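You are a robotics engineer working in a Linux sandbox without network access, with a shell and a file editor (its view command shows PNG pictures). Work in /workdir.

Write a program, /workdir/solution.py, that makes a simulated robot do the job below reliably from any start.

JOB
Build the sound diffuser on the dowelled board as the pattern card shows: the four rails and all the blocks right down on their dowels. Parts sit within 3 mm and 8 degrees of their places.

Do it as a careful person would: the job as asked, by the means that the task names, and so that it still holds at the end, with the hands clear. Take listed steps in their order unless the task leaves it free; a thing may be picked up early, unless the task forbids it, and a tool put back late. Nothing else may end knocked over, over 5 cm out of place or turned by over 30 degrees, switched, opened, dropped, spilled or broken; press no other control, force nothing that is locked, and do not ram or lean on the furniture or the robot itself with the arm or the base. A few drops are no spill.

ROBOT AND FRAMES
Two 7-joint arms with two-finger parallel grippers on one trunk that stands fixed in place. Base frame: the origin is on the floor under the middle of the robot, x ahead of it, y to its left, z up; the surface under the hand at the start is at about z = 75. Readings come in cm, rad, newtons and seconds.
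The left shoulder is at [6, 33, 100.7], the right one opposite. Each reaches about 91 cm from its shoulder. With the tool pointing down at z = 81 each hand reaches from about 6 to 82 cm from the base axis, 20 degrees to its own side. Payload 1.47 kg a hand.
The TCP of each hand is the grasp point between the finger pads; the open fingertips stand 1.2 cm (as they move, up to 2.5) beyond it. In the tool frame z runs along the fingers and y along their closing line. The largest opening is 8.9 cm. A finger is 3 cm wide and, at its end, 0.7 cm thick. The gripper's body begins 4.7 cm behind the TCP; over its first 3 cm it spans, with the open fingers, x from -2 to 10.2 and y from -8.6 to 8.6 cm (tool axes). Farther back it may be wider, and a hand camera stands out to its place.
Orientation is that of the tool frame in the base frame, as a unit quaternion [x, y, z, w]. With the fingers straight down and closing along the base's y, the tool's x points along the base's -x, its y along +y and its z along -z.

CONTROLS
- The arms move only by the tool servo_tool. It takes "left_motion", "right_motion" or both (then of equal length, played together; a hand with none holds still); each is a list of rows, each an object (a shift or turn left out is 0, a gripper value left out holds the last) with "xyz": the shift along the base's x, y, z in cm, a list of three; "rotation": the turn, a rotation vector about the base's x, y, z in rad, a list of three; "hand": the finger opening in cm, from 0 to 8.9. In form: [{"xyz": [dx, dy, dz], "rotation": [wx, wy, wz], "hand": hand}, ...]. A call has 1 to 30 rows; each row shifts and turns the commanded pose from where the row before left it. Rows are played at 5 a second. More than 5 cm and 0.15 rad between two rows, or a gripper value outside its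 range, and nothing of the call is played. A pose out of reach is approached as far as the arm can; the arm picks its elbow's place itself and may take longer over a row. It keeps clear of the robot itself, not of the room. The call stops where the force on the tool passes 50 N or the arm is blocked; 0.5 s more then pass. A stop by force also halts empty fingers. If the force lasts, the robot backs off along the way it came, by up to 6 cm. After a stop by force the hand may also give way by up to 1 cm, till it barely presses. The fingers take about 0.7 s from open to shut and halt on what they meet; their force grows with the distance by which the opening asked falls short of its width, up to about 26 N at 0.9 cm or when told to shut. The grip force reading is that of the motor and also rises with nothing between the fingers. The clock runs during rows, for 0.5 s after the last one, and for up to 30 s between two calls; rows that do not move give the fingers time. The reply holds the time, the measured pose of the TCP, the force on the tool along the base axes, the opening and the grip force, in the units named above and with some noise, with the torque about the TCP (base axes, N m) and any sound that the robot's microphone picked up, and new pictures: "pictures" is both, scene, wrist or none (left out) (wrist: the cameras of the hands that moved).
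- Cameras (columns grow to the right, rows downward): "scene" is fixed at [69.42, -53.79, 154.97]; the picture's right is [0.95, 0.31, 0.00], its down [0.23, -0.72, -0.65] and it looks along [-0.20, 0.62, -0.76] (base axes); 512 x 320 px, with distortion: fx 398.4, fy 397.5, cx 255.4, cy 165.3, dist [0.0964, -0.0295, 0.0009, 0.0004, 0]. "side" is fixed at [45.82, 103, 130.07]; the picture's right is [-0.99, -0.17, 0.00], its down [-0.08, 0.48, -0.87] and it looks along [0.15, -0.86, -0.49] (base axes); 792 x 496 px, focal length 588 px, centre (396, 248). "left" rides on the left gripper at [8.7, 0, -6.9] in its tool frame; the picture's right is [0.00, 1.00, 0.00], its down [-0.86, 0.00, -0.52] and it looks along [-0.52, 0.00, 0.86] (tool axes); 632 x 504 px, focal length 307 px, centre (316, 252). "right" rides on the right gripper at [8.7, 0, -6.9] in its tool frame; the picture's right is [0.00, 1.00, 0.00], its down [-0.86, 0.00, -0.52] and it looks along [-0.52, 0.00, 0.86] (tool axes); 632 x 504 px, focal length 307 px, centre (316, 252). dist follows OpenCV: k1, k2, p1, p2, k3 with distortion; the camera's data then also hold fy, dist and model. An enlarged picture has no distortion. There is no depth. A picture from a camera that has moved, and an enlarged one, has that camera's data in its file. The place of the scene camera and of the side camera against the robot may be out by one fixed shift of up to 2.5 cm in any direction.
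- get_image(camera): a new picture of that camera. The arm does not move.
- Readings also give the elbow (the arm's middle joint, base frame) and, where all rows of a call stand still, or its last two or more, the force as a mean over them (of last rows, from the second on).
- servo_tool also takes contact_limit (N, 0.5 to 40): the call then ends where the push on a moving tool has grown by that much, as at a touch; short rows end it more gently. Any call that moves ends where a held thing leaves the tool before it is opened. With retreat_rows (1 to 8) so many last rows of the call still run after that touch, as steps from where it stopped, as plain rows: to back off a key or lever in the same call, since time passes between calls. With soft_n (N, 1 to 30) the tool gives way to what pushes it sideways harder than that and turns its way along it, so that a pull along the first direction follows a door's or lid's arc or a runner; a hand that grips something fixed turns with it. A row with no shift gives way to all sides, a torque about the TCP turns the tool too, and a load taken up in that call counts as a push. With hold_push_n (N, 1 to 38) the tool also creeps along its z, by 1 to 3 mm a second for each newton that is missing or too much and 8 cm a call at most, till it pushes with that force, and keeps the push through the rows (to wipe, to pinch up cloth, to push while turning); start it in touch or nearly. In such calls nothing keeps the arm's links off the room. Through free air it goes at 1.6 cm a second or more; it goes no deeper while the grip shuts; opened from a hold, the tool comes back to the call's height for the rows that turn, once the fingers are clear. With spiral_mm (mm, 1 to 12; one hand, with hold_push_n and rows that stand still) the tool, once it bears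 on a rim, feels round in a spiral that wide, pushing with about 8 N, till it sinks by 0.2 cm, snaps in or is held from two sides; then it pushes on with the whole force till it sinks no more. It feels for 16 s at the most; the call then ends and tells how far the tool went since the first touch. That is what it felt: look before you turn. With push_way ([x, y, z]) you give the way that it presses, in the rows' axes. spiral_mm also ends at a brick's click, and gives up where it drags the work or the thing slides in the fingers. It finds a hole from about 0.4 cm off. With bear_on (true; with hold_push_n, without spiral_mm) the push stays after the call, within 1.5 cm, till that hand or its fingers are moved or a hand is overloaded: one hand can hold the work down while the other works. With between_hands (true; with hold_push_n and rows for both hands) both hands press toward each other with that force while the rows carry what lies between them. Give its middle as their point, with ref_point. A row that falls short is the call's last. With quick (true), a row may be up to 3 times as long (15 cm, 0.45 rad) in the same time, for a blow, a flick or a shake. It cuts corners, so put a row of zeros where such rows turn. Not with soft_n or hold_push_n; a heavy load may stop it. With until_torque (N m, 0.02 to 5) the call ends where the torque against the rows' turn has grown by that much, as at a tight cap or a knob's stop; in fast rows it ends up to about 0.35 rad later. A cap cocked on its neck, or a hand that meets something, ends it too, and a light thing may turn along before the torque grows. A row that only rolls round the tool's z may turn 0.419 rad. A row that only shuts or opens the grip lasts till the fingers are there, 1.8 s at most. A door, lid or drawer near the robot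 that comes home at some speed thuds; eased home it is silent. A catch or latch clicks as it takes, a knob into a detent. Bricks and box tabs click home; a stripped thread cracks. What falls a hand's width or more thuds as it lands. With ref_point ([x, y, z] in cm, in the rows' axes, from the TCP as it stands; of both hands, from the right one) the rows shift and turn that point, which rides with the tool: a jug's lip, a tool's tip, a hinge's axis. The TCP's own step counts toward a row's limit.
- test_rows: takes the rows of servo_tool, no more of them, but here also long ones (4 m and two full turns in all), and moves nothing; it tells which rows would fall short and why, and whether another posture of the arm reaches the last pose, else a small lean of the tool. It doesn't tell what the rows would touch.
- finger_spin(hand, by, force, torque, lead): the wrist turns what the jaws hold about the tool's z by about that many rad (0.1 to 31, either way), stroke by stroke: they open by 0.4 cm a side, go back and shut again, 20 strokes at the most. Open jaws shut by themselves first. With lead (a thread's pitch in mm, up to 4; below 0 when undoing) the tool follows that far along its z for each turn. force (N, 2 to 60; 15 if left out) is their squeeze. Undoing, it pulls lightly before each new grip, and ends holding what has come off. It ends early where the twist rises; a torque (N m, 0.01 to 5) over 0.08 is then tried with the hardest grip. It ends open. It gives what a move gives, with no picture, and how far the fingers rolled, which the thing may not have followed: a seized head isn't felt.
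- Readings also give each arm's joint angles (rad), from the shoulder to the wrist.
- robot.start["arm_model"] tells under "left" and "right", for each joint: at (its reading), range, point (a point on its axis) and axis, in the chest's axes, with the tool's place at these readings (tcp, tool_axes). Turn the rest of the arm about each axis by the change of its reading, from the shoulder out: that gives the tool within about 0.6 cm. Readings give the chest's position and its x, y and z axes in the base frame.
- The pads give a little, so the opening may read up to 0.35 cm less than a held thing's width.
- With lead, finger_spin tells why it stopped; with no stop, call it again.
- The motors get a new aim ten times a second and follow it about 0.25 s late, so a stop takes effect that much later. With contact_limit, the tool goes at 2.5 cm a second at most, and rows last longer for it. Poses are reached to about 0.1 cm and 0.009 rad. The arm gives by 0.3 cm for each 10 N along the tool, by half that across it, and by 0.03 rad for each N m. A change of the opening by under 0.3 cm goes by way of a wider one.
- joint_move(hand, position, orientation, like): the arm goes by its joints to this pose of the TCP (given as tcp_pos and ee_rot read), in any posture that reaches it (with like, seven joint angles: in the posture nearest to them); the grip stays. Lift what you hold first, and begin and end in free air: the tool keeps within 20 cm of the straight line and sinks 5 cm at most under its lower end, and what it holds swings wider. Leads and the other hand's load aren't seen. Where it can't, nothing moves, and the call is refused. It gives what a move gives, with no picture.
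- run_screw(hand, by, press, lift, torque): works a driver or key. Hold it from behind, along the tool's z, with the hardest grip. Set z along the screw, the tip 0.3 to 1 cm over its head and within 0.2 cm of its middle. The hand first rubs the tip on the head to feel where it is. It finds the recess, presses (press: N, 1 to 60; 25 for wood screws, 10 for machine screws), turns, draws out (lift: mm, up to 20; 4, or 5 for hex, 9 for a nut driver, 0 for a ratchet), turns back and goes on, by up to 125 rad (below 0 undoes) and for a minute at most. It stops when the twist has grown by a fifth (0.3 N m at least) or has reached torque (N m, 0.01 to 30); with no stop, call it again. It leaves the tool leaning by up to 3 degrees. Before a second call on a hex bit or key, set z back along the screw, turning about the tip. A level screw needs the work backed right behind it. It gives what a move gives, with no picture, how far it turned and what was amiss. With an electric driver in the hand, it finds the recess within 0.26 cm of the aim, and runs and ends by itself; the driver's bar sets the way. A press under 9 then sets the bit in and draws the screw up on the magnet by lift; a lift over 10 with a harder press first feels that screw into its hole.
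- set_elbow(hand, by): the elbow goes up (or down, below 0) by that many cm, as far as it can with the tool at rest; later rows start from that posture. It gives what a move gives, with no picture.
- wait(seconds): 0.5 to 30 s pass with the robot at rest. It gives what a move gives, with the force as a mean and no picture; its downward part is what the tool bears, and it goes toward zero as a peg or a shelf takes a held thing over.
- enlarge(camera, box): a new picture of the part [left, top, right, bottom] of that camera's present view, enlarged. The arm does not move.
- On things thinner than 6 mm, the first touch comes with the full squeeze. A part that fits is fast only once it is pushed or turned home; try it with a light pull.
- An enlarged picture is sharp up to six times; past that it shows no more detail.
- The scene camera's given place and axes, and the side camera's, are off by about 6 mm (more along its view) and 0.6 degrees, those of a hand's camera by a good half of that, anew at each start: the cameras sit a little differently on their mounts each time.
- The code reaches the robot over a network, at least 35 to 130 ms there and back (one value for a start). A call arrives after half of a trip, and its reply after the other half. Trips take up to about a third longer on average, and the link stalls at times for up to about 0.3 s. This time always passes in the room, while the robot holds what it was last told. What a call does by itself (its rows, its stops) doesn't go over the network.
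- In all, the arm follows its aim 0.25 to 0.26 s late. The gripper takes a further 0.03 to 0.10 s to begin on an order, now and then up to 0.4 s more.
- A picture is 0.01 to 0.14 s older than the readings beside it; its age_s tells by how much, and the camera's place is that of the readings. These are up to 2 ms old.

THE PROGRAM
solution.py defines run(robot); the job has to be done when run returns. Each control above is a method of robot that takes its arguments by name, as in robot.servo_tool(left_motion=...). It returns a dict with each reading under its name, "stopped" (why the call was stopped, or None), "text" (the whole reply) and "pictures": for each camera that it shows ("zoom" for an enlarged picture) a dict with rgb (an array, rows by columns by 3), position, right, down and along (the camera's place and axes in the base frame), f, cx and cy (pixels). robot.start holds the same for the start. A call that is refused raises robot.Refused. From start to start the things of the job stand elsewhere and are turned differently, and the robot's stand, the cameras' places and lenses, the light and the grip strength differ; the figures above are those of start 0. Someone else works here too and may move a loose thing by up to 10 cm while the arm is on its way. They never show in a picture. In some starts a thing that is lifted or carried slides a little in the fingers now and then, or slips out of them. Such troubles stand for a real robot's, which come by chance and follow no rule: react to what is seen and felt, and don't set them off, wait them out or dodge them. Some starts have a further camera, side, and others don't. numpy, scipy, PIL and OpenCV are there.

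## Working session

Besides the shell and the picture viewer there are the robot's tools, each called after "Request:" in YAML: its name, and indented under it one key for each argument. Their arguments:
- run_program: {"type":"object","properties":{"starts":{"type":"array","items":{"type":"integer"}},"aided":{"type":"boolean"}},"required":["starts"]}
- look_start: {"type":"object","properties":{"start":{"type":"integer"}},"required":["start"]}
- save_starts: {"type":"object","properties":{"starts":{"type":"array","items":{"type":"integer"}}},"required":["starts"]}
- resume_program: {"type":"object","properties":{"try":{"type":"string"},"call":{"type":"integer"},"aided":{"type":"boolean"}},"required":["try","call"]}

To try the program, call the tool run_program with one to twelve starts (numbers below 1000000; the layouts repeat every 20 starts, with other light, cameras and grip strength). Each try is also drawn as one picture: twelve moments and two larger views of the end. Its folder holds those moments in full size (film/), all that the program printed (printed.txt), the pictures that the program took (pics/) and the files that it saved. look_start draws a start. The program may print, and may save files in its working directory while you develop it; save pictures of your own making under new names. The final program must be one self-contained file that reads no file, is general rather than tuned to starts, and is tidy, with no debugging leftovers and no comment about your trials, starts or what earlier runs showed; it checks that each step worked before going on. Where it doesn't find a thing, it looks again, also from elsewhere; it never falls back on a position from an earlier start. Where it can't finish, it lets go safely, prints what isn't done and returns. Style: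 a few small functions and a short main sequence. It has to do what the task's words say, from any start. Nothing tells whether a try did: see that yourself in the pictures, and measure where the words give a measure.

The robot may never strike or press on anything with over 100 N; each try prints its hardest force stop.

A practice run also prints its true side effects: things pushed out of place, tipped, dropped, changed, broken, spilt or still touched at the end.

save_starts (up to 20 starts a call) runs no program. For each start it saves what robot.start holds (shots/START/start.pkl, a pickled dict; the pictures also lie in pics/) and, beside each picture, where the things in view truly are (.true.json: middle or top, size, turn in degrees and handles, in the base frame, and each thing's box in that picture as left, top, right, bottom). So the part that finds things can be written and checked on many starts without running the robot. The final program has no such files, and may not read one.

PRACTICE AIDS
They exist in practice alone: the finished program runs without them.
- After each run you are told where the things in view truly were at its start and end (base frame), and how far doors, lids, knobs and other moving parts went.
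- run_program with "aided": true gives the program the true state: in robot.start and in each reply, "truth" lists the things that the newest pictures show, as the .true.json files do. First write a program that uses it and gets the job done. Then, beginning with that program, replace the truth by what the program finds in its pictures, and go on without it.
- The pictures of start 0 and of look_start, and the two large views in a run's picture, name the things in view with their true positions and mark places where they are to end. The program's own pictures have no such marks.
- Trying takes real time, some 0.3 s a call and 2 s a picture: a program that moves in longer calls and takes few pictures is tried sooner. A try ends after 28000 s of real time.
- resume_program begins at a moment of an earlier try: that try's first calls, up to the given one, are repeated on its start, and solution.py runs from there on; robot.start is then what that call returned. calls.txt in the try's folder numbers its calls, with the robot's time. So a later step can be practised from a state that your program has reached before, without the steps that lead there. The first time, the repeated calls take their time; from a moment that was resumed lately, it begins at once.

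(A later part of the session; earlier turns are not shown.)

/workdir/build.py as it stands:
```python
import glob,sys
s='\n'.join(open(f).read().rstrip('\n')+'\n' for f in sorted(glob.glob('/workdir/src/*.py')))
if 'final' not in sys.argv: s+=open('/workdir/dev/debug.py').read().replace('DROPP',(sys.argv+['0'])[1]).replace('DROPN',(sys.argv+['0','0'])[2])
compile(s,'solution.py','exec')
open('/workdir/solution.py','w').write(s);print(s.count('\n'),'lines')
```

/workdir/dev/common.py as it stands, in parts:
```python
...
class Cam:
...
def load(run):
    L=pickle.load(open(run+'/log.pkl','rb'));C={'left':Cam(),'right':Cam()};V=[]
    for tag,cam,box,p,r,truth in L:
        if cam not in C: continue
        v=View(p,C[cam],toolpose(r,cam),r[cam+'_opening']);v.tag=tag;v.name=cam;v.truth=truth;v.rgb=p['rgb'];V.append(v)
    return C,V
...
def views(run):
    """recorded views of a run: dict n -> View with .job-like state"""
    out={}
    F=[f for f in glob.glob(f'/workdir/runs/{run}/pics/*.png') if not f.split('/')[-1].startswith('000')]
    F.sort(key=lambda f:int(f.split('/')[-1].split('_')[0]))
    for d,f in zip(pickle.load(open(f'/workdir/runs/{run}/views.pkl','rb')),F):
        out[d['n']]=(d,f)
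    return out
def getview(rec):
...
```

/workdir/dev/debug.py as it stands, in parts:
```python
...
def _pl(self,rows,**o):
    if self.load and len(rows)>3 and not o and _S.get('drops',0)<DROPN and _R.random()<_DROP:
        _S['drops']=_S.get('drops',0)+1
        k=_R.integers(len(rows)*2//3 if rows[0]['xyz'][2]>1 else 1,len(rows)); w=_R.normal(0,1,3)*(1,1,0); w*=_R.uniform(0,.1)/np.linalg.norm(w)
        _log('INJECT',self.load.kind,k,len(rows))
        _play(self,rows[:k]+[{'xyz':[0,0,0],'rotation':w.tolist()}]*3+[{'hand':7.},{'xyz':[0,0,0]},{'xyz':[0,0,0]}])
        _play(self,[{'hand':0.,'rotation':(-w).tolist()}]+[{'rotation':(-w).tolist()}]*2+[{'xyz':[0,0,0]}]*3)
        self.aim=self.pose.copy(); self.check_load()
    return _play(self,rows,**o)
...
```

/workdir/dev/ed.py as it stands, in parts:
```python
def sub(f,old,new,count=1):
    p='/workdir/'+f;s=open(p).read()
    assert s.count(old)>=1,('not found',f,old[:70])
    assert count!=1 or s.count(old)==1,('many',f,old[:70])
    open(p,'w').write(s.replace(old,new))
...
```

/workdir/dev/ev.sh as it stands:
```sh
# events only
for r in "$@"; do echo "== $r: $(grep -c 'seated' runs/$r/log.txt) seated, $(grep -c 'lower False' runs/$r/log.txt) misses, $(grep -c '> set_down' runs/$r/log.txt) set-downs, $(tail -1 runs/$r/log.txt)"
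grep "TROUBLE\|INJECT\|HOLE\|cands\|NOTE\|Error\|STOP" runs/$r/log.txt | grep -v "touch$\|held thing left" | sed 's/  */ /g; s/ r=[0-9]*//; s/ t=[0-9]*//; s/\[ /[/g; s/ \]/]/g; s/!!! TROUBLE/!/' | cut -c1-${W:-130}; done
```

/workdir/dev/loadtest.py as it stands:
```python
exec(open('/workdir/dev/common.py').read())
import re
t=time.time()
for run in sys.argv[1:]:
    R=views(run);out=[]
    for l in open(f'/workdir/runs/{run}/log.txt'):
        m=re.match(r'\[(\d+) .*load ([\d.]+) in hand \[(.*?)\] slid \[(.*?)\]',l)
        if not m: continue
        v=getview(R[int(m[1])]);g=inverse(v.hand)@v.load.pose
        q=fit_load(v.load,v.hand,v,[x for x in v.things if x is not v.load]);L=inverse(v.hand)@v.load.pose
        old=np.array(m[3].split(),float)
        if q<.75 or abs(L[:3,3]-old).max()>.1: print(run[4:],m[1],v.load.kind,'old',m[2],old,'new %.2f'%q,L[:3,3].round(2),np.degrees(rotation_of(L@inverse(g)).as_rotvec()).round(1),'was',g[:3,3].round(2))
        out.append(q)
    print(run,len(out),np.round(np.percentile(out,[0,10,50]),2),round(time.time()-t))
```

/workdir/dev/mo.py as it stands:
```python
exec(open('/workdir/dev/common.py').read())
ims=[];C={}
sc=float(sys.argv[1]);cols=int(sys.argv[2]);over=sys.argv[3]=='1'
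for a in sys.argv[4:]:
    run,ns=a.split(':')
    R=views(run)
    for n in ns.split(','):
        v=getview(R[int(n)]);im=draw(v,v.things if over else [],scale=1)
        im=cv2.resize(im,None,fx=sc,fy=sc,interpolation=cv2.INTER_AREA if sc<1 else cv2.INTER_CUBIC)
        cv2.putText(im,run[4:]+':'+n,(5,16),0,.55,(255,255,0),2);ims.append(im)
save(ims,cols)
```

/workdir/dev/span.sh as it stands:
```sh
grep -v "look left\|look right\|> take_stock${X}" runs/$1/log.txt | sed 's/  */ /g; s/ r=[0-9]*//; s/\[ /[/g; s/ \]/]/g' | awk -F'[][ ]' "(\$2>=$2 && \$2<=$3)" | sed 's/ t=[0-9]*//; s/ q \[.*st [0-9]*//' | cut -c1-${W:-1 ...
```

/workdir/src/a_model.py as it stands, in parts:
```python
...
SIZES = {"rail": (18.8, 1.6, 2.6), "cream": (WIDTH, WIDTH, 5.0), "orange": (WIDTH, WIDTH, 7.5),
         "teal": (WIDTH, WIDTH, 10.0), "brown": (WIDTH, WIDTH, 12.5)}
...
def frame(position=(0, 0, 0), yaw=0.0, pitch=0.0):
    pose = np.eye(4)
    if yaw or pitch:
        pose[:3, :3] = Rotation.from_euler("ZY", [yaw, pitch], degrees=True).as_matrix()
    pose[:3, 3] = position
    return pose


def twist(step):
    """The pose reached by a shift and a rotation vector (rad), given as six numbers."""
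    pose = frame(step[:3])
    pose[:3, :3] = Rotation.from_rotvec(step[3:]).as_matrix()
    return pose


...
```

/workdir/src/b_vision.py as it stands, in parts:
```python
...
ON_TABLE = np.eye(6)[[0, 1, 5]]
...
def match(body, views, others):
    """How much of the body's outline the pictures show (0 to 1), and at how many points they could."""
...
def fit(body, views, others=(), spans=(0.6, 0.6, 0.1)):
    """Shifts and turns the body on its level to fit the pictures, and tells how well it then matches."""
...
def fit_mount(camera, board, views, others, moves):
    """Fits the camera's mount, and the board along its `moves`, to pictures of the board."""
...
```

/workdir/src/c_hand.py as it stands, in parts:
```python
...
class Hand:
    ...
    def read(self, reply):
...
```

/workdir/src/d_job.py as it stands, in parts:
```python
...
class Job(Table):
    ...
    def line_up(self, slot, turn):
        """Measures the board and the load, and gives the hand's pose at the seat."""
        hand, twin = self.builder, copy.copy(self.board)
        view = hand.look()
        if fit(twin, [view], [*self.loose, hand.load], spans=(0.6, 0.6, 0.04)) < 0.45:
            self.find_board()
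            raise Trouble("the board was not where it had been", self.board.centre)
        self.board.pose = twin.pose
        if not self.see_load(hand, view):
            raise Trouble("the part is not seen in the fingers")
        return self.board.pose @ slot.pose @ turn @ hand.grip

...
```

```bash
cd /workdir && (python3 dev/loadtest.py 021_start{37,50,68} 019_start27 > /tmp/l.txt 2>&1 &) ; python3 - <<'E'
import sys
sys.argv=['x']
exec(open('/workdir/dev/common.py').read())
rng=np.random.default_rng(1);res=[];resh=[];t0=time.time()
for run in '021_start41 021_start68 021_start37 021_start40 021_start42 021_start46'.split():
    R=views(run);ks=sorted(R)
    V=[getview(R[n]) for n in ks[:4]];cam=Cam()
    for v in V: v.camera=cam
    b=V[1].board;q=fit_mount(cam,b,V,[],ON_TABLE);M,B=cam.mount,b.pose
    H=[getview(R[n]) for n in ks[:14] if n<=28 and R[n][0]['side']=='right'];hc=Cam()
    for v in H: v.camera=hc
    qh=fit_mount(hc,b,H,[],ON_TABLE[:0]);MH=hc.mount;print(run,q,qh)
    for t in range(8):
        E=twist(rng.normal(0,1,6)*([.4]*3+[.006]*3))
        cam.mount=M@E;b.pose=B;fit(b,V[:1],spans=(1.5,1.5,.1))
        q=fit_mount(cam,b,V,[],ON_TABLE);res.append((np.linalg.norm(cam.mount[:3,3]-M[:3,3]),q))
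        hc.mount=MH@E;b.pose=B;q=fit_mount(hc,b,H,[],ON_TABLE[:0]);resh.append((np.linalg.norm(hc.mount[:3,3]-MH[:3,3]),q))
print(np.array(sorted(res)[-3:]),np.array(sorted(resh)[-3:]),time.time()-t0)
E
sleep 100; cut -c1-140 /tmp/l.txt
```

```text
021_start41 0.9768124638715895 0.9756457232554024
021_start68 0.9541716946056682 0.9350265620542424
021_start37 0.9656531213289805 0.9258877447071571
021_start40 0.9810203788150101 0.8926280360136714
021_start42 0.9784845938862756 0.9622266401590457
021_start46 0.9398917095366739 0.9557122391869265
[[0.001 0.98 ]
 [0.001 0.966]
 [0.001 0.98 ]] [[0.003 0.955]
 [0.003 0.893]
 [0.007 0.976]] 132.24662280082703
```

```bash
cd /workdir && sleep 60; cut -c1-140 /tmp/l.txt; pgrep -f loadtest; X='\|  move \|STOP' bash dev/span.sh 021_start50 120 200 | grep -v "HOLE\|recover\|look_around\|> lower" | cut -c1-140
```

```text
start37 202 cream old 0.67 [-0.28 -0.04 -2.79] new 0.83 [-0.22 -0.04 -2.97] [0.1 0.9 0.2] was [-0.24 -0.02 -2.86]
start37 503 brown old 0.70 [ 0.05  0.05 -5.49] new 0.70 [ 0.05  0.05 -5.49] [ 0.8  0.5 -0.2] was [ 0.02  0.   -5.29]
start37 505 brown old 0.72 [ 0.03  0.04 -5.48] new 0.72 [ 0.03  0.04 -5.48] [-0.   0.  -0.2] was [ 0.05  0.05 -5.49]
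021_start37 49 [0.7  0.77 0.83] 28
start50 245 cream old 0.75 [ 0.29 -0.03 -1.7 ] new 0.75 [ 0.29 -0.03 -1.7 ] [-0.1  0.1 -0. ] was [ 0.3  -0.04 -1.72]
021_start50 54 [0.75 0.78 0.82] 62
start68 77 rail old 0.74 [ 4.04 -0.1  -2.  ] new 0.74 [ 4.04 -0.1  -2.  ] [ 0.2 -0.3 -0.3] was [ 4.   -0.   -1.81]
start68 97 teal old 0.70 [ 0.03 -0.08 -4.5 ] new 0.70 [ 0.03 -0.08 -4.5 ] [ 0.3  0.  -0.4] was [-0.04  0.   -4.33]
start68 130 cream old 0.72 [ 0.06 -0.07 -1.67] new 0.72 [ 0.06 -0.07 -1.67] [-0.2  0.9 -0.7] was [-0.01  0.   -1.54]
start68 286 orange old 0.74 [ 0.11 -0.03 -3.26] new 0.74 [ 0.11 -0.03 -3.26] [-0.1 -1.8 -0.3] was [ 0.14 -0.   -3.29]
start68 378 teal old 0.68 [ 0.1  -0.03 -4.2 ] new 0.68 [ 0.1  -0.03 -4.2 ] [ 0.3  0.4 -0.5] was [-0.04  0.   -3.98]
start68 380 teal old 0.72 [ 0.13 -0.02 -4.23] new 0.72 [ 0.13 -0.02 -4.23] [ 0.  -0.   0.2] was [ 0.1  -0.03 -4.2 ]
start68 416 teal old 0.72 [ 0.32 -0.11 -4.1 ] new 0.73 [ 0.32 -0.11 -4.1 ] [-0.4  1.2  0.3] was [ 0.29 -0.12 -4.15]
start68 433 brown old 0.70 [ 0.15 -0.1  -5.52] new 0.70 [ 0.15 -0.1  -5.52] [0.  0.3 0.1] was [ 0.04  0.   -5.31]
start68 435 brown old 0.67 [ 0.14 -0.11 -5.53] new 0.67 [ 0.14 -0.11 -5.53] [-0.  -0.1 -0.2] was [ 0.15 -0.1  -5.52]
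start68 528 brown old 0.63 [-0.48 -0.15 -2.09] new 0.65 [-0.48 -0.15 -2.09] [ 0.5 -0.9 -0.7] was [-0.45 -0.   -1.83]
start68 572 brown old 0.32 [-0.5  -0.17 -3.67] new 0.80 [ 4.58 -0.19 -4.96] [-0.6 -0.8  0.1] was [-0.52 -0.09 -2.01]
start68 578 brown old 0.27 [-0.46 -0.16 -3.65] new 0.82 [ 4.54 -0.14 -4.85] [-0.4 -1.  -0. ] was [-0.52 -0.09 -2.01]
start68 583 brown old 0.29 [-0.93 -0.04 -3.12] new 0.79 [ 4.62 -0.12 -4.89] [-0.3 -1.1 -0. ] was [-0.52 -0.09 -2.01]
start68 588 brown old 0.27 [ 0.26 -0.   -4.47] new 0.81 [ 4.65 -0.13 -4.92] [-0.5 -1.2 -0.1] was [-0.52 -0.09 -2.01]
start68 593 brown old 0.28 [-1.19 -0.09 -2.83] new 0.80 [ 4.66 -0.12 -4.92] [-0.3 -1.3 -0.2] was [-0.52 -0.09 -2.01]
start68 598 brown old 0.30 [-0.88 -0.   -3.22] new 0.79 [ 4.62 -0.14 -4.88] [-0.7 -1.5  0. ] was [-0.52 -0.09 -2.01]
start68 723 brown old 0.64 [ 0.36 -0.12 -5.55] new 0.64 [ 0.36 -0.12 -5.55] [ 0.  -0.  -0.5] was [ 0.06  0.   -5.3 ]
start68 725 brown old 0.63 [ 0.32 -0.14 -5.54] new 0.63 [ 0.32 -0.14 -5.54] [-0. -0.  0.] was [ 0.36 -0.12 -5.55]
021_start68 57 [0.63 0.7  0.8 ] 202
start27 97 teal old 0.68 [ 0.06  0.02 -4.36] new 0.68 [ 0.05  0.02 -4.35] [0.2 0.4 0.2] was [-0.06  0.   -4.26]
start27 149 cream old 0.75 [ 0.06 -0.06 -1.54] new 0.75 [ 0.07 -0.06 -1.54] [ 0.2 -1.1  0. ] was [-0.01 -0.   -1.38]
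start27 169 cream old 0.75 [ 0.14 -0.09 -2.14] new 0.75 [ 0.14 -0.09 -2.14] [0.2 1.3 0. ] was [ 0.06  0.   -1.55]
start27 229 orange old 0.74 [ 0.33 -0.03 -3.02] new 0.75 [ 0.27 -0.02 -3.  ] [ 0.5 -0.9  0.1] was [ 0.07 -0.   -2.85]
start27 369 teal old 0.71 [ 0.21  0.06 -4.12] new 0.70 [ 0.21  0.06 -4.12] [ 0.4 -0.5  0. ] was [-0.05 -0.   -3.96]
start27 487 brown old 0.72 [-0.15 -0.   -5.72] new 0.73 [-0.1  -0.   -5.76] [-0.  -0.3 -0.3] was [-0.03  0.   -5.29]
start27 504 brown old 0.69 [-0.06 -0.12 -5.4 ] new 0.69 [-0.06 -0.12 -5.4 ] [-0.   0.8  0.1] was [ 0.01 -0.   -5.18]
start27 557 brown old 0.71 [ 0.11  0.01 -5.4 ] new 0.71 [ 0.11  0.02 -5.4 ] [ 0.7 -0.1  0.4] was [-0.06 -0.   -5.24]
start27 559 brown old 0.68 [ 0.14 -0.01 -5.4 ] new 0.68 [ 0.14 -0.01 -5.4 ] [-0.   0.1 -0.1] was [ 0.11  0.01 -5.4 ]
start27 577 brown old 0.70 [ 1.16  0.02 -5.55] new 0.70 [ 1.16  0.02 -5.55] [0.4 0.1 0.2] was [ 1.11  0.   -5.36]
start27 674 brown old 0.64 [-2.29 -0.19  0.31] new 0.73 [-2.06 -0.04  0.08] [-0.3  0.3 -0.3] was [-2.18 -0.   -0.15]
019_start27 41 [0.68 0.7  0.81] 234
[135] cands rail ['0.97[45.3 15.9 76.3][0. 0. 1.]', '0.97[45.3 15.9 76.3][0. 0. 1.]', '0.97[45.3 15.9 76.3][0. 0. 1.]']
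[135] < take_stock [0, 0, 0, 0, 0]
[135] > pick rail@[45.31 15.86 76.3] [-2.1 0. 0.] left [-2. 0. 1.8] [180. 0. 0.] 
[138] fit rail 0.94 [45.3 15.87 76.3] [-2. 0. 0.] moved [-0.01 0.01 0.] [0.1 0. 0.]
[141] > seat slot rail [0.8 -9.5] [0. 0. 0.] [0. 0. 0.] 
[144] fit board 0.70 [48.62 29.38 75.9] [-0.9 0. 0.] moved [0.03 0.02 0.] [0.2 0. 0.]
[144] load 0.79 in hand [-2.11 -0.06 -1.74] slid [0.03 -0.06 -0.04] [-0.1 0.8 0.1]
[146] fit board 0.71 [48.79 29.27 75.9] [-0.8 0. 0.] moved [0.17 -0.12 0.] [0.1 0. 0.]
[146] load 0.78 in hand [-2.07 -0.04 -1.85] slid [0.04 0.02 -0.12] [-0.1 -1. -0.1]
[151] < lower False high 1.23 entry 2.6 off [0.06 -0.] turn [-0.2 0.1 0.3] aside [0.12 -0.12]
[153] fit board 0.73 [48.8 29.32 75.9] [-0.8 0. 0.] moved [0.01 0.05 0.] [0. 0. 0.]
[153] load 0.81 in hand [-2.18 -0.05 -1.85] slid [-0.11 -0.01 0.01] [-0.1 -0.3 0.1]
[158] < lower False high 0.43 entry 2.6 off [-0.18 0.13] turn [0.2 0.4 -0.3] aside [0.12 -0.12]
[160] fit board 0.67 [48.79 29.31 75.9] [-0.7 0. 0.] moved [-0.01 -0.01 0.] [0.1 0. 0.]
[160] load 0.81 in hand [-2.06 -0.03 -1.87] slid [0.11 0.02 -0.02] [-0.1 0.2 0.1]
[165] < lower False high 1.25 entry 2.6 off [0.04 -0.01] turn [0.3 0.2 0.1] aside [0.12 -0.12]
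[167] fit board 0.65 [48.77 29.3 75.9] [-0.9 0. 0.] moved [-0.03 -0.01 0.] [-0.2 0. 0.]
[167] load 0.81 in hand [-2.16 -0.06 -1.83] slid [-0.1 -0.03 0.04] [0.1 -0.2 -0.]
[172] < lower False high 1.26 entry 2.6 off [-0.09 -0.03] turn [-0.1 0.5 -0.] aside [0.12 -0.12]
[174] fit board 0.62 [48.83 29.31 75.9] [-0.7 0. 0.] moved [0.06 0.02 0.] [0.2 0. 0.]
[174] load 0.79 in hand [-2.16 -0.05 -1.81] slid [0. 0.01 0.02] [-0.1 0.2 -0.]
[179] < lower False high 1.27 entry 2.6 off [0.07 0.05] turn [-0.1 0.3 0.3] aside [0.12 -0.12]
[181] fit board 0.63 [48.78 29.29 75.9] [-1. 0. 0.] moved [-0.05 -0.02 0.] [-0.2 0. 0.]
[181] load 0.82 in hand [-2.06 -0.03 -1.85] slid [0.1 0.02 -0.03] [-0. 0.2 -0.1]
[186] < lower False high 1.23 entry 2.6 off [0.06 0.04] turn [0.4 0.1 -0.1] aside [0.12 -0.12]
[187] !!! TROUBLE the rail part does not go onto its dowels
[187] > set_down left 
[188] place rail@[45.78 9.79 76.3] [43.9 0. 0.] hand [44.31 8.35 78.15] [-136. -0.1 0.3]
[191] load 0.81 in hand [-2.12 -0.1 -1.79] slid [-0.06 -0.07 0.06] [0. 0.5 0.1]
[196] > pick rail@[45.77 9.72 76.3] [43.8 0. 0.] left [0. 0. 1.8] [0. 0. 0.] 
[199] fit rail 0.95 [45.8 9.66 76.3] [43.8 0. 0.] moved [-0.03 -0.07 0.] [0. 0. 0.]
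```

```bash
cd /workdir && python3 dev/mo.py 1 2 1 021_start50:146,174; grep -h "fit board" runs/021_start50/log.txt | awk '{print $6}' | tr '\n' ' '; for r in 37 42 46; do X='\|  move \|STOP' bash dev/span.sh 021_start$r 0 9999 | grep -B3 "lower False" | grep -v "> lower" | cut -c1-130; done
```

```text
0.99 0.97 0.88 0.89 0.93 0.76 0.70 0.71 0.73 0.67 0.65 0.62 0.63 0.67 0.59 0.64 0.51 0.66 0.59 0.68 0.46 0.70 0.66 0.67 0.61 0.78 0.65 0.79 0.66 0.77 0.65 0.75 0.76 0.83 0.73 0.80 0.76 0.83 0.78 0.85 0.81 0.86 0.85 0.83 0.80 0.83 0.87 0.83 [188] fit board 0.64 [48.8 29.54 75.9] [-0.4 0. 0.] moved [0.04 -0.02 0.] [0.1 0. 0.]
[188] load 0.82 in hand [-0.18 -0.07 -2.95] slid [0.01 -0.03 -0.04] [-0.8 -1.6 -0.4]
[193] < lower False high 1.37 entry 2.6 off [-0.14 0.07] turn [0.4 0.3 -0.2] aside [0.12 0.12]
[195] fit board 0.70 [48.79 29.54 75.9] [-0.5 0. 0.] moved [-0.01 0. 0.] [-0. 0. 0.]
[195] load 0.76 in hand [-0.24 -0.02 -2.86] slid [-0.06 0.05 0.09] [-0.2 -0.5 -0.3]
[200] < lower False high 1.19 entry 2.6 off [-0.2 0.07] turn [0.2 0.5 0.1] aside [0.12 0.12]
[202] fit board 0.72 [48.8 29.55 75.9] [-0.5 0. 0.] moved [0.01 0. 0.] [0. 0. 0.]
[202] load 0.67 in hand [-0.28 -0.04 -2.79] slid [-0.04 -0.02 0.07] [0.4 -0.3 0.1]
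[207] < lower False high 1.74 entry 2.6 off [0.06 -0.06] turn [0.2 0.3 0.1] aside [0.12 0.12]
[241] fit board 0.69 [53.62 8.44 75.9] [3.6 0. 0.] moved [0.01 -0.03 0.] [0.1 0. 0.]
[241] load 0.82 in hand [0.2 -0.08 -3.02] slid [0.04 -0.06 -0.03] [-0.7 -1.3 -0.3]
[246] < lower False high 1.35 entry 2.6 off [-0.11 0.05] turn [0.3 -0.1 0.3] aside [0.11 0.13]
[248] fit board 0.81 [53.65 8.46 75.9] [3.5 0. 0.] moved [0.03 0.01 0.] [-0.1 0. 0.]
[248] load 0.80 in hand [0.14 -0.03 -3.01] slid [-0.06 0.05 0.02] [0.3 0.2 0.1]
[253] < lower False high 0.38 entry 2.6 off [-0.12 0.07] turn [0.5 0.6 0.1] aside [0.11 0.13]
[255] fit board 0.82 [53.63 8.46 75.9] [3.4 0. 0.] moved [-0.02 0. 0.] [-0. 0. 0.]
[255] load 0.81 in hand [0.18 -0.05 -2.99] slid [0.04 -0.03 0.01] [-0.3 -0.3 -0.2]
[260] < lower False high 1.60 entry 2.6 off [0.03 -0.06] turn [0. 0.4 -0.1] aside [0.11 0.13]
[148] fit board 0.56 [41.16 17.49 75.9] [-6.6 0. 0.] moved [0.05 -0.05 0.] [0. 0. 0.]
[148] load 0.75 in hand [0.11 -0.05 -1.6] slid [0.01 -0.05 0.02] [-0.4 -0.3 -0.4]
[153] < lower False high 0.42 entry 2.6 off [-0.09 0.13] turn [0.3 -0.5 -0.1] aside [0.12 -0.01]
--
[506] fit board 0.80 [41.05 17.6 75.9] [-6.5 0. 0.] moved [-0.02 0.02 0.] [0. 0. 0.]
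[506] load 0.70 in hand [0.37 -0.03 -4.14] slid [0.03 -0.03 0.01] [0. -0.2 0.1]
[509] < lower False high 2.69 entry 10.0 off [0.04 -0.1] turn [0.1 -0.2 0.] aside [-0.01 -0.12]
```

View /workdir/pics/a.png

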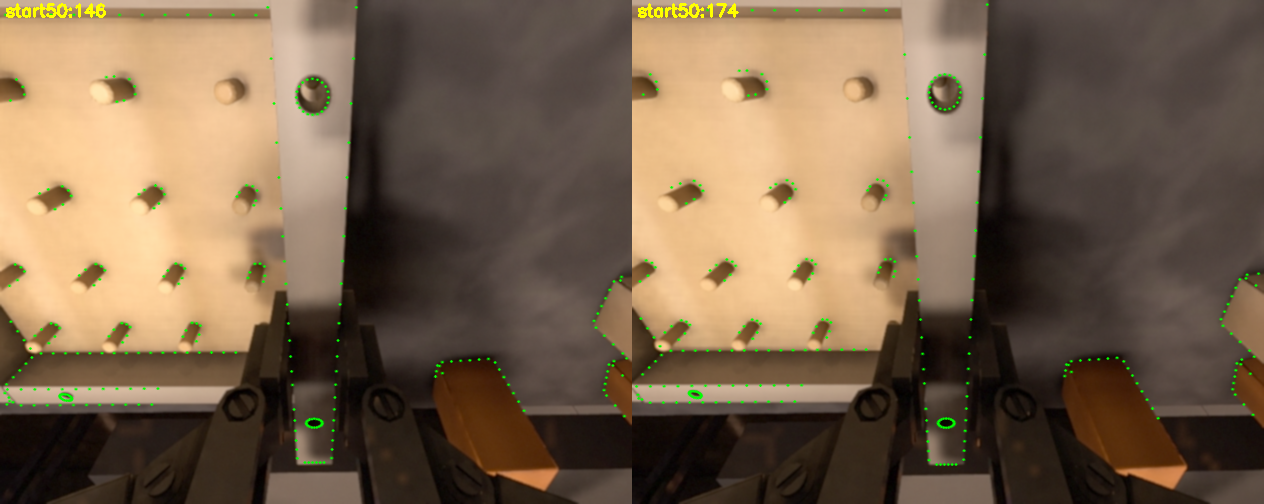

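```bash
cd /workdir && cat > dev/boardtest.py <<'E'
exec(open('/workdir/dev/common.py').read())
import re,os
rng=np.random.default_rng(0);good=[];bad=[]
for run in sys.argv[1:]:
    run=os.path.basename(run);R=views(run)
    for l in open(f'runs/{run}/log.txt'):
        m=re.match(r'\[(\d+) .*fit board ([\d.]+) ',l)
        if not m or int(m[1])<30: continue
        good.append(float(m[2]))
        if rng.random()<.25:
            v=getview(R[int(m[1])]);b=v.board;B=b.pose;a=rng.uniform(0,6.3);r=rng.uniform(1.5,8)
            b.pose=B@frame((r*np.cos(a),r*np.sin(a),0),rng.normal(0,4))
            q=fit(b,[v],[t for t in v.things if t is not b],spans=(.6,.6,.04))
            if np.linalg.norm(b.centre-B[:3,3])>.4: bad.append(q)
print(len(good),np.percentile(good,[0,.5,1,5,25,50]),len(bad),np.percentile(bad,[50,75,90,95,99,100]))
E
python3 dev/boardtest.py runs/020* runs/021_start{37,38,40,42,46,50,55,59,68,89}
```

```text
658 [0.46  0.513 0.541 0.64  0.78  0.84 ] 150 [0.152 0.199 0.235 0.294 0.36  0.465]
```

```bash
cd /workdir && python3 - <<'E'
exec(open('dev/ed.py').read())
sub('src/d_job.py','spans=(0.6, 0.6, 0.04)) < 0.45','spans=(0.6, 0.6, 0.04)) < 0.4')
sub('dev/debug.py',"if self.load and len(rows)>3 and","if self.load and self.load.kind in ('DROPK' or SIZES) and len(rows)>3 and")
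sub('build.py',".replace('DROPN',",".replace('DROPK',(sys.argv+['','',''])[3]).replace('DROPN',")
E
python3 build.py 0.25 3 rail; awk 'length>120{print FILENAME": "FNR": "length}' src/*.py
```

```text
1608 lines
src/d_job.py: 68: 121
```

Request:
run_program:
  starts: [43,41,63,72,78,94]

```text
start 43: the program ran to its end; ended at 1961 s after 891 calls; force stops 0; side effects: none; picture: runs/022_start43/film.png
truly, at the start (base frame, cm): dowelled board middle [54.9, 24.7, 76.7], turned -88.0 degrees; edge rail middle [56.9, 42.4, 76.3], turned 5.0 degrees; edge rail middle [56.8, 37.8, 76.3], turned 0.0 degrees; edge rail middle [62.9, 9.2, 76.3], turned 3.0 degrees; edge rail middle [59.4, 3.9, 76.3], turned 3.0 degrees; short diffuser block middle [41.2, 55.8, 77.5], turned -71.0 degrees; short diffuser block middle [41.8, 45.3, 77.5], turned -64.0 degrees; short diffuser block middle [42.5, 0.0, 77.5], turned -65.0 degrees; short diffuser block middle [43.5, -13.4, 77.5], turned -78.0 degrees; middle diffuser block middle [50.2, 58.2, 78.8], turned -59.0 degrees; middle diffuser block middle [39.7, 36.9, 78.8], turned -87.0 degrees; middle diffuser block middle [53.8, -3.2, 78.8], turned -95.0 degrees; middle diffuser block middle [51.5, -12.5, 78.8], turned -62.0 degrees; long diffuser block middle [58.4, 56.0, 80.0], turned -82.0 degrees; long diffuser block middle [64.5, 49.5, 80.0], turned -79.0 degrees; long diffuser block middle [60.6, -3.9, 80.0], turned -92.0 degrees
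truly, at the end (base frame, cm): dowelled board middle [48.2, 23.0, 76.7], turned -87.0 degrees; edge rail middle [49.5, 13.6, 78.1], turned -177.0 degrees; edge rail middle [46.9, 32.4, 78.1], turned 3.0 degrees; edge rail middle [38.8, 21.7, 78.1], turned 93.0 degrees; edge rail middle [57.6, 24.3, 78.1], turned 93.0 degrees; short diffuser block middle [50.5, 21.0, 79.3], turned 93.0 degrees; short diffuser block middle [42.1, 16.2, 79.3], turned 3.0 degrees; short diffuser block middle [41.6, 24.8, 79.3], turned 4.0 degrees; short diffuser block middle [45.7, 29.3, 79.3], turned 3.0 degrees; middle diffuser block middle [50.2, 25.2, 80.5], turned -87.0 degrees; middle diffuser block middle [46.1, 20.7, 80.5], turned 3.0 degrees; middle diffuser block middle [55.0, 16.9, 80.5], turned -177.0 degrees; middle diffuser block middle [41.4, 29.1, 80.5], turned -86.0 degrees; long diffuser block middle [46.4, 16.4, 81.8], turned 3.0 degrees; long diffuser block middle [50.0, 29.6, 81.8], turned -86.0 degrees; long diffuser block middle [41.9, 20.5, 81.8], turned 93.0 degrees
the rail part slipped out of the fingers
the rail part slipped out of the fingers
the board was not where it had been
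the rail part slipped out of the fingers
the rail part did not stay in its place
the arm did not get where it should
the teal part slipped out of the fingers
The diffuser is built.

start 41: the program ran to its end; ended at 1148 s after 552 calls; force stops 0; side effects: none; picture: runs/022_start41/film.png
truly, at the start (base frame, cm): dowelled board middle [49.9, 22.8, 76.7], turned -100.0 degrees; edge rail middle [48.4, 42.8, 76.3], turned -11.0 degrees; edge rail middle [48.1, 37.6, 76.3], turned 2.0 degrees; edge rail middle [47.9, 8.0, 76.3], turned -2.0 degrees; edge rail middle [51.1, 3.1, 76.3], turned 6.0 degrees; short diffuser block middle [38.7, 60.1, 77.5], turned -104.0 degrees; short diffuser block middle [34.6, 46.2, 77.5], turned -86.0 degrees; short diffuser block middle [37.2, -0.3, 77.5], turned -74.0 degrees; short diffuser block middle [36.3, -7.9, 77.5], turned -73.0 degrees; middle diffuser block middle [46.3, 62.4, 78.8], turned 53.0 degrees; middle diffuser block middle [45.0, 51.7, 78.8], turned -66.0 degrees; middle diffuser block middle [45.8, -2.9, 78.8], turned -69.0 degrees; middle diffuser block middle [48.6, -13.5, 78.8], turned 144.0 degrees; long diffuser block middle [53.9, 59.2, 80.0], turned -93.0 degrees; long diffuser block middle [53.4, 51.0, 80.0], turned -125.0 degrees; long diffuser block middle [56.7, -3.8, 80.0], turned -117.0 degrees
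truly, at the end (base frame, cm): dowelled board middle [49.9, 22.8, 76.7], turned -100.0 degrees; edge rail middle [40.5, 23.5, 78.1], turned 81.0 degrees; edge rail middle [50.7, 32.3, 78.1], turned -10.0 degrees; edge rail middle [59.4, 22.0, 78.1], turned 80.0 degrees; edge rail middle [49.2, 13.3, 78.1], turned -10.0 degrees; short diffuser block middle [51.7, 20.3, 79.3], turned 171.0 degrees; short diffuser block middle [42.5, 17.5, 79.3], turned 80.0 degrees; short diffuser block middle [43.9, 26.0, 79.3], turned 81.0 degrees; short diffuser block middle [48.9, 29.5, 79.3], turned -9.0 degrees; middle diffuser block middle [52.4, 24.5, 80.5], turned 170.0 degrees; middle diffuser block middle [44.7, 30.2, 80.5], turned -9.0 degrees; middle diffuser block middle [47.4, 21.0, 80.5], turned 81.0 degrees; middle diffuser block middle [55.2, 15.3, 80.5], turned -9.0 degrees; long diffuser block middle [53.1, 28.8, 81.8], turned -10.0 degrees; long diffuser block middle [43.2, 21.7, 81.8], turned 80.0 degrees; long diffuser block middle [46.7, 16.8, 81.8], turned 80.0 degrees
the rail part slipped out of the fingers
the rail part slipped out of the fingers
The diffuser is built.

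start 63: the program ran to its end; ended at 891 s after 295 calls; force stops 0; side effects: none; picture: runs/022_start63/film.png
truly, at the start (base frame, cm): dowelled board middle [54.9, 24.7, 76.7], turned -88.0 degrees; edge rail middle [56.9, 42.4, 76.3], turned 5.0 degrees; edge rail middle [56.8, 37.8, 76.3], turned 0.0 degrees; edge rail middle [62.9, 9.2, 76.3], turned 3.0 degrees; edge rail middle [59.4, 3.9, 76.3], turned 3.0 degrees; short diffuser block middle [41.2, 55.8, 77.5], turned -71.0 degrees; short diffuser block middle [41.8, 45.3, 77.5], turned -64.0 degrees; short diffuser block middle [42.5, 0.0, 77.5], turned -65.0 degrees; short diffuser block middle [43.5, -13.4, 77.5], turned -78.0 degrees; middle diffuser block middle [50.2, 58.2, 78.8], turned -59.0 degrees; middle diffuser block middle [39.7, 36.9, 78.8], turned -87.0 degrees; middle diffuser block middle [53.8, -3.2, 78.8], turned -95.0 degrees; middle diffuser block middle [51.5, -12.5, 78.8], turned -62.0 degrees; long diffuser block middle [58.4, 56.0, 80.0], turned -82.0 degrees; long diffuser block middle [64.5, 49.5, 80.0], turned -79.0 degrees; long diffuser block middle [60.6, -3.9, 80.0], turned -92.0 degrees
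truly, at the end (base frame, cm): dowelled board middle [54.9, 24.7, 76.7], turned -88.0 degrees; edge rail middle [45.5, 23.5, 78.1], turned -87.0 degrees; edge rail middle [56.9, 35.9, 76.3], turned 2.0 degrees; edge rail middle [53.6, 34.1, 78.1], turned 2.0 degrees; edge rail middle [64.3, 25.9, 78.1], turned 93.0 degrees; short diffuser block middle [41.2, 55.8, 77.5], turned -71.0 degrees; short diffuser block middle [41.8, 45.3, 77.5], turned -64.0 degrees; short diffuser block middle [42.5, 0.0, 77.5], turned -65.0 degrees; short diffuser block middle [43.5, -13.4, 77.5], turned -78.0 degrees; middle diffuser block middle [50.2, 58.2, 78.8], turned -59.0 degrees; middle diffuser block middle [39.7, 36.9, 78.8], turned -87.0 degrees; middle diffuser block middle [53.8, -3.2, 78.8], turned -95.0 degrees; middle diffuser block middle [51.5, -12.5, 78.8], turned -62.0 degrees; long diffuser block middle [58.4, 56.0, 80.0], turned -82.0 degrees; long diffuser block middle [64.5, 49.5, 80.0], turned -79.0 degrees; long diffuser block middle [46.0, 8.1, 80.0], turned -91.0 degrees
the rail part slipped out of the fingers
the rail part slipped out of the fingers
the rail part slipped out of the fingers
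no hand gets at the rail part
no hand gets at the rail part
no hand gets at the rail part
no hand gets at the rail part
no hand gets at the rail part
no hand gets at the rail part
no hand gets at the rail part
Not done, still to be seated: rail, cream, teal, cream, orange, teal, orange, brown, cream, brown, cream, orange, teal, orange, brown, teal, brown

start 72: the program ran to its end; ended at 1366 s after 640 calls; force stops 0; side effects: none; picture: runs/022_start72/film.png
truly, at the start (base frame, cm): dowelled board middle [45.5, 28.9, 76.7], turned -91.0 degrees; edge rail middle [47.9, 47.3, 76.3], turned -3.0 degrees; edge rail middle [46.8, 42.8, 76.3], turned 0.0 degrees; edge rail middle [50.2, 13.2, 76.3], turned 0.0 degrees; edge rail middle [45.7, 9.0, 76.3], turned -1.0 degrees; short diffuser block middle [32.6, 61.5, 77.5], turned -71.0 degrees; short diffuser block middle [39.4, 53.9, 77.5], turned -69.0 degrees; short diffuser block middle [33.2, 2.8, 77.5], turned -93.0 degrees; short diffuser block middle [33.0, -4.4, 77.5], turned -104.0 degrees; middle diffuser block middle [41.7, 60.7, 78.8], turned -71.0 degrees; middle diffuser block middle [30.9, 46.0, 78.8], turned -118.0 degrees; middle diffuser block middle [32.1, 10.4, 78.8], turned -103.0 degrees; middle diffuser block middle [40.7, -6.9, 78.8], turned -117.0 degrees; long diffuser block middle [48.6, 65.1, 80.0], turned -68.0 degrees; long diffuser block middle [49.0, 57.5, 80.0], turned -103.0 degrees; long diffuser block middle [53.9, 1.5, 80.0], turned -102.0 degrees
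truly, at the end (base frame, cm): dowelled board middle [45.5, 28.9, 76.7], turned -91.0 degrees; edge rail middle [55.0, 29.6, 78.1], turned 89.0 degrees; edge rail middle [36.0, 28.2, 78.1], turned 89.0 degrees; edge rail middle [44.8, 38.4, 78.1], turned 179.0 degrees; edge rail middle [46.1, 19.4, 78.1], turned 179.0 degrees; short diffuser block middle [38.9, 22.6, 79.3], turned 179.0 degrees; short diffuser block middle [47.6, 26.7, 79.3], turned -2.0 degrees; short diffuser block middle [43.4, 35.4, 79.3], turned -90.0 degrees; short diffuser block middle [39.1, 31.1, 79.3], turned 89.0 degrees; middle diffuser block middle [51.8, 22.4, 80.5], turned -1.0 degrees; middle diffuser block middle [39.1, 35.5, 80.5], turned 89.0 degrees; middle diffuser block middle [43.3, 26.8, 80.5], turned 0.0 degrees; middle diffuser block middle [47.7, 31.0, 80.5], turned -90.0 degrees; long diffuser block middle [39.0, 26.8, 81.8], turned -1.0 degrees; long diffuser block middle [52.0, 31.0, 81.8], turned 89.0 degrees; long diffuser block middle [47.7, 35.3, 81.8], turned -92.0 degrees
the rail part slipped out of the fingers
the rail part slipped out of the fingers
the rail part slipped out of the fingers
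The diffuser is built.

start 78: the program ran to its end; ended at 1532 s after 688 calls; force stops 0; side effects: none; picture: runs/022_start78/film.png
truly, at the start (base frame, cm): dowelled board middle [41.8, 13.7, 76.7], turned -93.0 degrees; edge rail middle [38.4, 34.3, 76.3], turned -5.0 degrees; edge rail middle [38.6, 28.2, 76.3], turned 5.0 degrees; edge rail middle [36.3, -2.6, 76.3], turned 1.0 degrees; edge rail middle [37.9, -6.6, 76.3], turned 1.0 degrees; short diffuser block middle [27.4, 46.7, 77.5], turned -92.0 degrees; short diffuser block middle [23.9, 29.7, 77.5], turned -90.0 degrees; short diffuser block middle [26.8, -14.0, 77.5], turned -74.0 degrees; short diffuser block middle [28.2, -22.7, 77.5], turned -75.0 degrees; middle diffuser block middle [34.9, 49.7, 78.8], turned -89.0 degrees; middle diffuser block middle [35.1, 42.6, 78.8], turned -95.0 degrees; middle diffuser block middle [37.7, -11.4, 78.8], turned -87.0 degrees; middle diffuser block middle [37.0, -22.3, 78.8], turned 78.0 degrees; long diffuser block middle [44.0, 50.4, 80.0], turned -84.0 degrees; long diffuser block middle [43.3, 39.9, 80.0], turned -97.0 degrees; long diffuser block middle [45.2, -13.0, 80.0], turned -95.0 degrees
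truly, at the end (base frame, cm): dowelled board middle [41.8, 13.7, 76.7], turned -92.0 degrees; edge rail middle [42.1, 4.2, 78.1], turned 177.0 degrees; edge rail middle [32.2, 13.3, 78.1], turned 88.0 degrees; edge rail middle [41.4, 23.2, 78.1], turned 177.0 degrees; edge rail middle [51.3, 14.1, 78.1], turned 88.0 degrees; short diffuser block middle [43.8, 11.4, 79.3], turned 177.0 degrees; short diffuser block middle [35.0, 7.5, 79.3], turned -2.0 degrees; short diffuser block middle [35.4, 16.1, 79.3], turned 88.0 degrees; short diffuser block middle [39.9, 20.2, 79.3], turned -2.0 degrees; middle diffuser block middle [44.0, 15.7, 80.5], turned -3.0 degrees; middle diffuser block middle [35.6, 20.4, 80.5], turned -93.0 degrees; middle diffuser block middle [39.5, 11.7, 80.5], turned -3.0 degrees; middle diffuser block middle [48.0, 6.9, 80.5], turned -3.0 degrees; long diffuser block middle [44.2, 20.0, 81.8], turned -93.0 degrees; long diffuser block middle [35.2, 11.8, 81.8], turned -93.0 degrees; long diffuser block middle [39.3, 7.3, 81.8], turned 178.0 degrees
the rail part slipped out of the fingers
no hand gets at the rail part
the rail part slipped out of the fingers
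the rail part slipped out of the fingers
The diffuser is built.

start 94: the program ran to its end; ended at 1804 s after 773 calls; force stops 0; side effects: none; picture: runs/022_start94/film.png
truly, at the start (base frame, cm): dowelled board middle [44.6, 18.8, 76.7], turned -84.0 degrees; edge rail middle [44.8, 37.9, 76.3], turned 6.0 degrees; edge rail middle [46.8, 32.8, 76.3], turned 0.0 degrees; edge rail middle [44.6, 5.0, 76.3], turned 1.0 degrees; edge rail middle [48.2, -0.4, 76.3], turned 2.0 degrees; short diffuser block middle [32.9, 53.7, 77.5], turned 18.0 degrees; short diffuser block middle [31.1, 39.7, 77.5], turned -114.0 degrees; short diffuser block middle [31.9, -3.4, 77.5], turned -68.0 degrees; short diffuser block middle [30.7, -14.2, 77.5], turned -60.0 degrees; middle diffuser block middle [41.7, 55.2, 78.8], turned -91.0 degrees; middle diffuser block middle [41.7, 43.9, 78.8], turned -80.0 degrees; middle diffuser block middle [40.5, -7.7, 78.8], turned -80.0 degrees; middle diffuser block middle [41.3, -19.8, 78.8], turned -85.0 degrees; long diffuser block middle [47.8, 54.3, 80.0], turned -96.0 degrees; long diffuser block middle [48.7, 47.5, 80.0], turned -93.0 degrees; long diffuser block middle [49.3, -6.5, 80.0], turned -97.0 degrees
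truly, at the end (base frame, cm): dowelled board middle [44.6, 18.9, 76.7], turned -84.0 degrees; edge rail middle [46.4, 9.5, 78.1], turned -174.0 degrees; edge rail middle [42.8, 28.2, 78.1], turned 6.0 degrees; edge rail middle [35.2, 17.0, 78.1], turned -84.0 degrees; edge rail middle [53.9, 20.7, 78.1], turned 96.0 degrees; short diffuser block middle [46.9, 17.0, 79.3], turned 97.0 degrees; short diffuser block middle [38.9, 11.8, 79.3], turned -174.0 degrees; short diffuser block middle [41.7, 25.1, 79.3], turned 7.0 degrees; short diffuser block middle [37.9, 20.3, 79.3], turned 96.0 degrees; middle diffuser block middle [46.5, 21.3, 80.5], turned 6.0 degrees; middle diffuser block middle [37.5, 24.6, 80.5], turned -84.0 degrees; middle diffuser block middle [42.7, 16.5, 80.5], turned 96.0 degrees; middle diffuser block middle [51.7, 13.1, 80.5], turned -84.0 degrees; long diffuser block middle [46.0, 25.5, 81.8], turned 6.0 degrees; long diffuser block middle [43.2, 12.2, 81.8], turned 6.0 degrees; long diffuser block middle [50.8, 21.7, 81.8], turned 6.0 degrees
the rail part slipped out of the fingers
the rail part slipped out of the fingers
no hand gets at the rail part
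the rail part slipped out of the fingers
the hand met something on its way
the hand met something on its way
the hand met something on its way
The diffuser is built.
```

```bash
cd /workdir; W=125 bash dev/ev.sh 022_start{63,43,78,94,72,41} | grep -v "cands"; X='\|  move \|STOP' bash dev/span.sh 022_start63 140 230 | grep -v "HOLE\|recover\|look_around\|> lower\|cands" | cut -c1-140 | head -40
```

```text
== 022_start63: 3 seated, 0 misses, 5 set-downs, [295 t=891 r=1663] end
[58] INJECT rail 7 9
[61] ! the rail part slipped out of the fingers [56.78 42.43 88.56]
[113] INJECT rail 14 18
[116] ! the rail part slipped out of the fingers [53.58 39.97 94.63]
[133] INJECT rail 8 15
[136] ! the rail part slipped out of the fingers [50.78 33.23 92.81]
[234] ! no hand gets at the rail part [56.98 35.92 76.3] 2
[244] ! no hand gets at the rail part [56.87 36. 76.3] 2
[254] ! no hand gets at the rail part [56.86 35.98 76.3] 2
[264] ! no hand gets at the rail part [56.86 35.99 76.3] 2
[274] ! no hand gets at the rail part [56.87 35.99 76.3] 2
[284] ! no hand gets at the rail part [56.86 35.98 76.3] 2
[294] ! no hand gets at the rail part [56.85 36. 76.3] 2
== 022_start43: 20 seated, 5 misses, 21 set-downs, [891 t=1960 r=2873] end
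[36] INJECT rail 13 15
[39] ! the rail part slipped out of the fingers [54.27 32.57 90.41]
[101] INJECT rail 6 10
[104] ! the rail part slipped out of the fingers [57.03 43.8 87.39]
[173] ! the board was not where it had been [48.27 22.98 75.9]
[231] INJECT rail 12 19
[234] ! the rail part slipped out of the fingers [52.18 13.77 92.96]
[260] ! the rail part did not stay in its place [47.98 14.45 78.62]
[310] ! the arm did not get where it should
[677] ! the teal part slipped out of the fingers [47.04 -5.68 90.43]
== 022_start78: 20 seated, 2 misses, 9 set-downs, [688 t=1532 r=2357] end
[35] INJECT rail 8 9
[38] ! the rail part slipped out of the fingers [36.32 -2.71 90.11]
[120] ! no hand gets at the rail part [42.7 2.08 75.8] 2
[138] INJECT rail 6 8
[141] ! the rail part slipped out of the fingers [37.08 -2.29 87.96]
[179] INJECT rail 7 17
[182] ! the rail part slipped out of the fingers [43.61 -0.59 94.62]
[671] HOLE 0.83 1 brown@[49.16 -5.77 81.25] [12.5 0. 0.]
== 022_start94: 20 seated, 1 misses, 13 set-downs, [773 t=1804 r=2767] end
[35] INJECT rail 6 9
[38] ! the rail part slipped out of the fingers [44.34 4.99 86.87]
[57] INJECT rail 7 10
[60] ! the rail part slipped out of the fingers [44.54 2.05 88.63]
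[134] ! no hand gets at the rail part [42.72 6.13 75.8] 2
[184] INJECT rail 11 14
[187] ! the rail part slipped out of the fingers [42.88 4.58 95.77]
[208] STOP stopped in row 6 (left hand): the arm was blocked (forearm on something outside); the commanded pose is now the me
[208] ! the hand met something on its way [29.41 -1.41 89.59]
[214] STOP stopped in row 4 (left hand): the arm was blocked (forearm on something outside); the commanded pose is now the me
[214] ! the hand met something on its way [35.15 -1.35 93.24]
[222] STOP stopped in row 5 (left hand): the arm was blocked (forearm on something outside); the commanded pose is now the me
[222] ! the hand met something on its way [30.67 -4.16 90.72]
== 022_start72: 20 seated, 0 misses, 11 set-downs, [640 t=1366 r=2173] end
[36] INJECT rail 1 13
[39] ! the rail part slipped out of the fingers [50.67 14.64 90.25]
[76] INJECT rail 7 9
[79] ! the rail part slipped out of the fingers [45.57 9.01 88.68]
[115] INJECT rail 5 8
[118] ! the rail part slipped out of the fingers [43.84 -2.46 93.99]
== 022_start41: 20 seated, 0 misses, 6 set-downs, [552 t=1148 r=1812] end
[36] INJECT rail 16 22
[39] ! the rail part slipped out of the fingers [50.83 25.24 90.36]
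[126] INJECT rail 4 7
[129] ! the rail part slipped out of the fingers [48.42 37.49 83.96]
[146] < take_stock rail[51.9 31.1 79.5][0.17 -0.95 0.26][0, 0, 0, 0, 0]
[146] > move_aside rail@[51.92 31.09 79.51] [34.1 -10. -75.] 
[146] > pick rail@[51.92 31.09 79.51] [34.1 -10. -75.] left [4.26 -1.96 0.] [15. 0. 90.] 
[150] fit rail 0.96 [51.82 31.07 79.51] [33.9 -10. -75.] moved [-0.1 -0.01 0.04] [-0. 0.1 -0.]
[153] > set_down left 
[154] place rail@[51.85 48.68 84.4] [-8.7 -90. 0.] hand [51.53 46.59 88.75] [81.3 -75. 0.]
[157] load 0.93 in hand [-3.63 0.05 -3.24] slid [0.02 0.05 -0.07] [-0. -0.4 -0.1]
[162] > move_aside rail@[51.78 48.7 84.4] [-8.9 -90. 0.] 
[162] > pick rail@[51.78 48.7 84.4] [-8.9 -90. 0.] left [2.71 0. 1.86] [180. -15. 0.] 
[163] > untangle 
[164] < untangle [27. -24. -17. 120. -7. 83. 12.]
[167] fit rail 0.64 [51.92 48.57 84.4] [-9. -90. 0.] moved [0. -0.1 -0.16] [0. 0. -0.1]
[170] > set_down left 
[171] place rail@[57.85 9.68 76.3] [-8.9 0. 0.] hand [60.5 9.27 78.02] [171.1 -15. -0.]
[174] load 0.91 in hand [2.13 -0.04 -2.34] slid [-0.02 -0.04 0.01] [-0.7 -0.2 -0.1]
[179] > pick rail@[57.9 9.66 76.3] [-9.1 0. 0.] left [0. 0. 1.8] [180. 0. 0.] 
[182] fit rail 0.99 [57.92 9.64 76.3] [-9.2 0. 0.] moved [0.03 -0.01 0.] [-0. 0. 0.]
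[185] > seat slot rail [-9.5 -0.8] [0. 0. 0.] [180. 0. 0.] 
[188] fit board 0.92 [54.84 24.73 75.9] [2.5 0. 0.] moved [-0.01 0.04 0.] [0.1 0. 0.]
[188] load 0.86 in hand [-0.17 0.01 -1.8] slid [-0.15 0.01 -0.07] [-0. 0.2 -0.1]
[190] fit board 0.87 [54.82 24.77 75.9] [2.5 0. 0.] moved [-0.02 0.04 0.] [0.1 0. 0.]
[190] load 0.85 in hand [-0.2 -0.04 -1.8] slid [-0.03 -0.05 0.] [-0.1 0. 0.]
[195] < lower True high -0.06 entry 2.6 off [0.11 0.04] turn [0.2 0. -0.2] aside [0.01 -0.12]
[198] seated rail 0.91 dz -0.13
[198] > move_aside teal@[60.58 -3.79 80.] [-2.6 0. 0.] 
[198] > pick teal@[60.58 -3.79 80.] [-2.6 0. 0.] right [0. 0. 4.2] [90. 0. 0.] 
[202] fit teal 0.82 [60.51 -3.91 80.] [-1. 0. 0.] moved [-0.07 -0.12 0.] [1.6 0. 0.]
[205] > set_down right 
[206] place teal@[45.82 8.27 80.] [-0.9 0. 0.] hand [45.82 8.17 84.1] [89.1 -0.2 0.]
[209] load 0.79 in hand [0.31 0.03 -4.28] slid [0.22 0.03 -0.18] [0.1 0.6 0.6]
[214] > pick rail@[59.35 3.88 76.3] [3. 0. 0.] left [0. 0. 1.8] [0. 0. 0.] 
[218] fit rail 0.97 [59.36 3.97 76.3] [2.9 0. 0.] moved [0.02 0.09 0.] [-0.2 0. 0.]
[221] > seat slot rail [9.5 0.8] [0. 0. 0.] [0. 0. 0.] 
[224] fit board 0.92 [54.92 24.68 75.9] [2.6 0. 0.] moved [0.09 -0.09 0.] [0.1 0. 0.]
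[224] load 0.89 in hand [0.04 0.1 -1.94] slid [0.02 0.1 -0.07] [-0. 0.1 -0.2]
[226] fit board 0.89 [54.84 24.66 75.9] [2.5 0. 0.] moved [-0.07 -0.02 0.] [-0.1 0. 0.]
[226] load 0.94 in hand [0.08 0.07 -1.91] slid [0.04 -0.03 0.03] [-0. -0.1 -0.]
```

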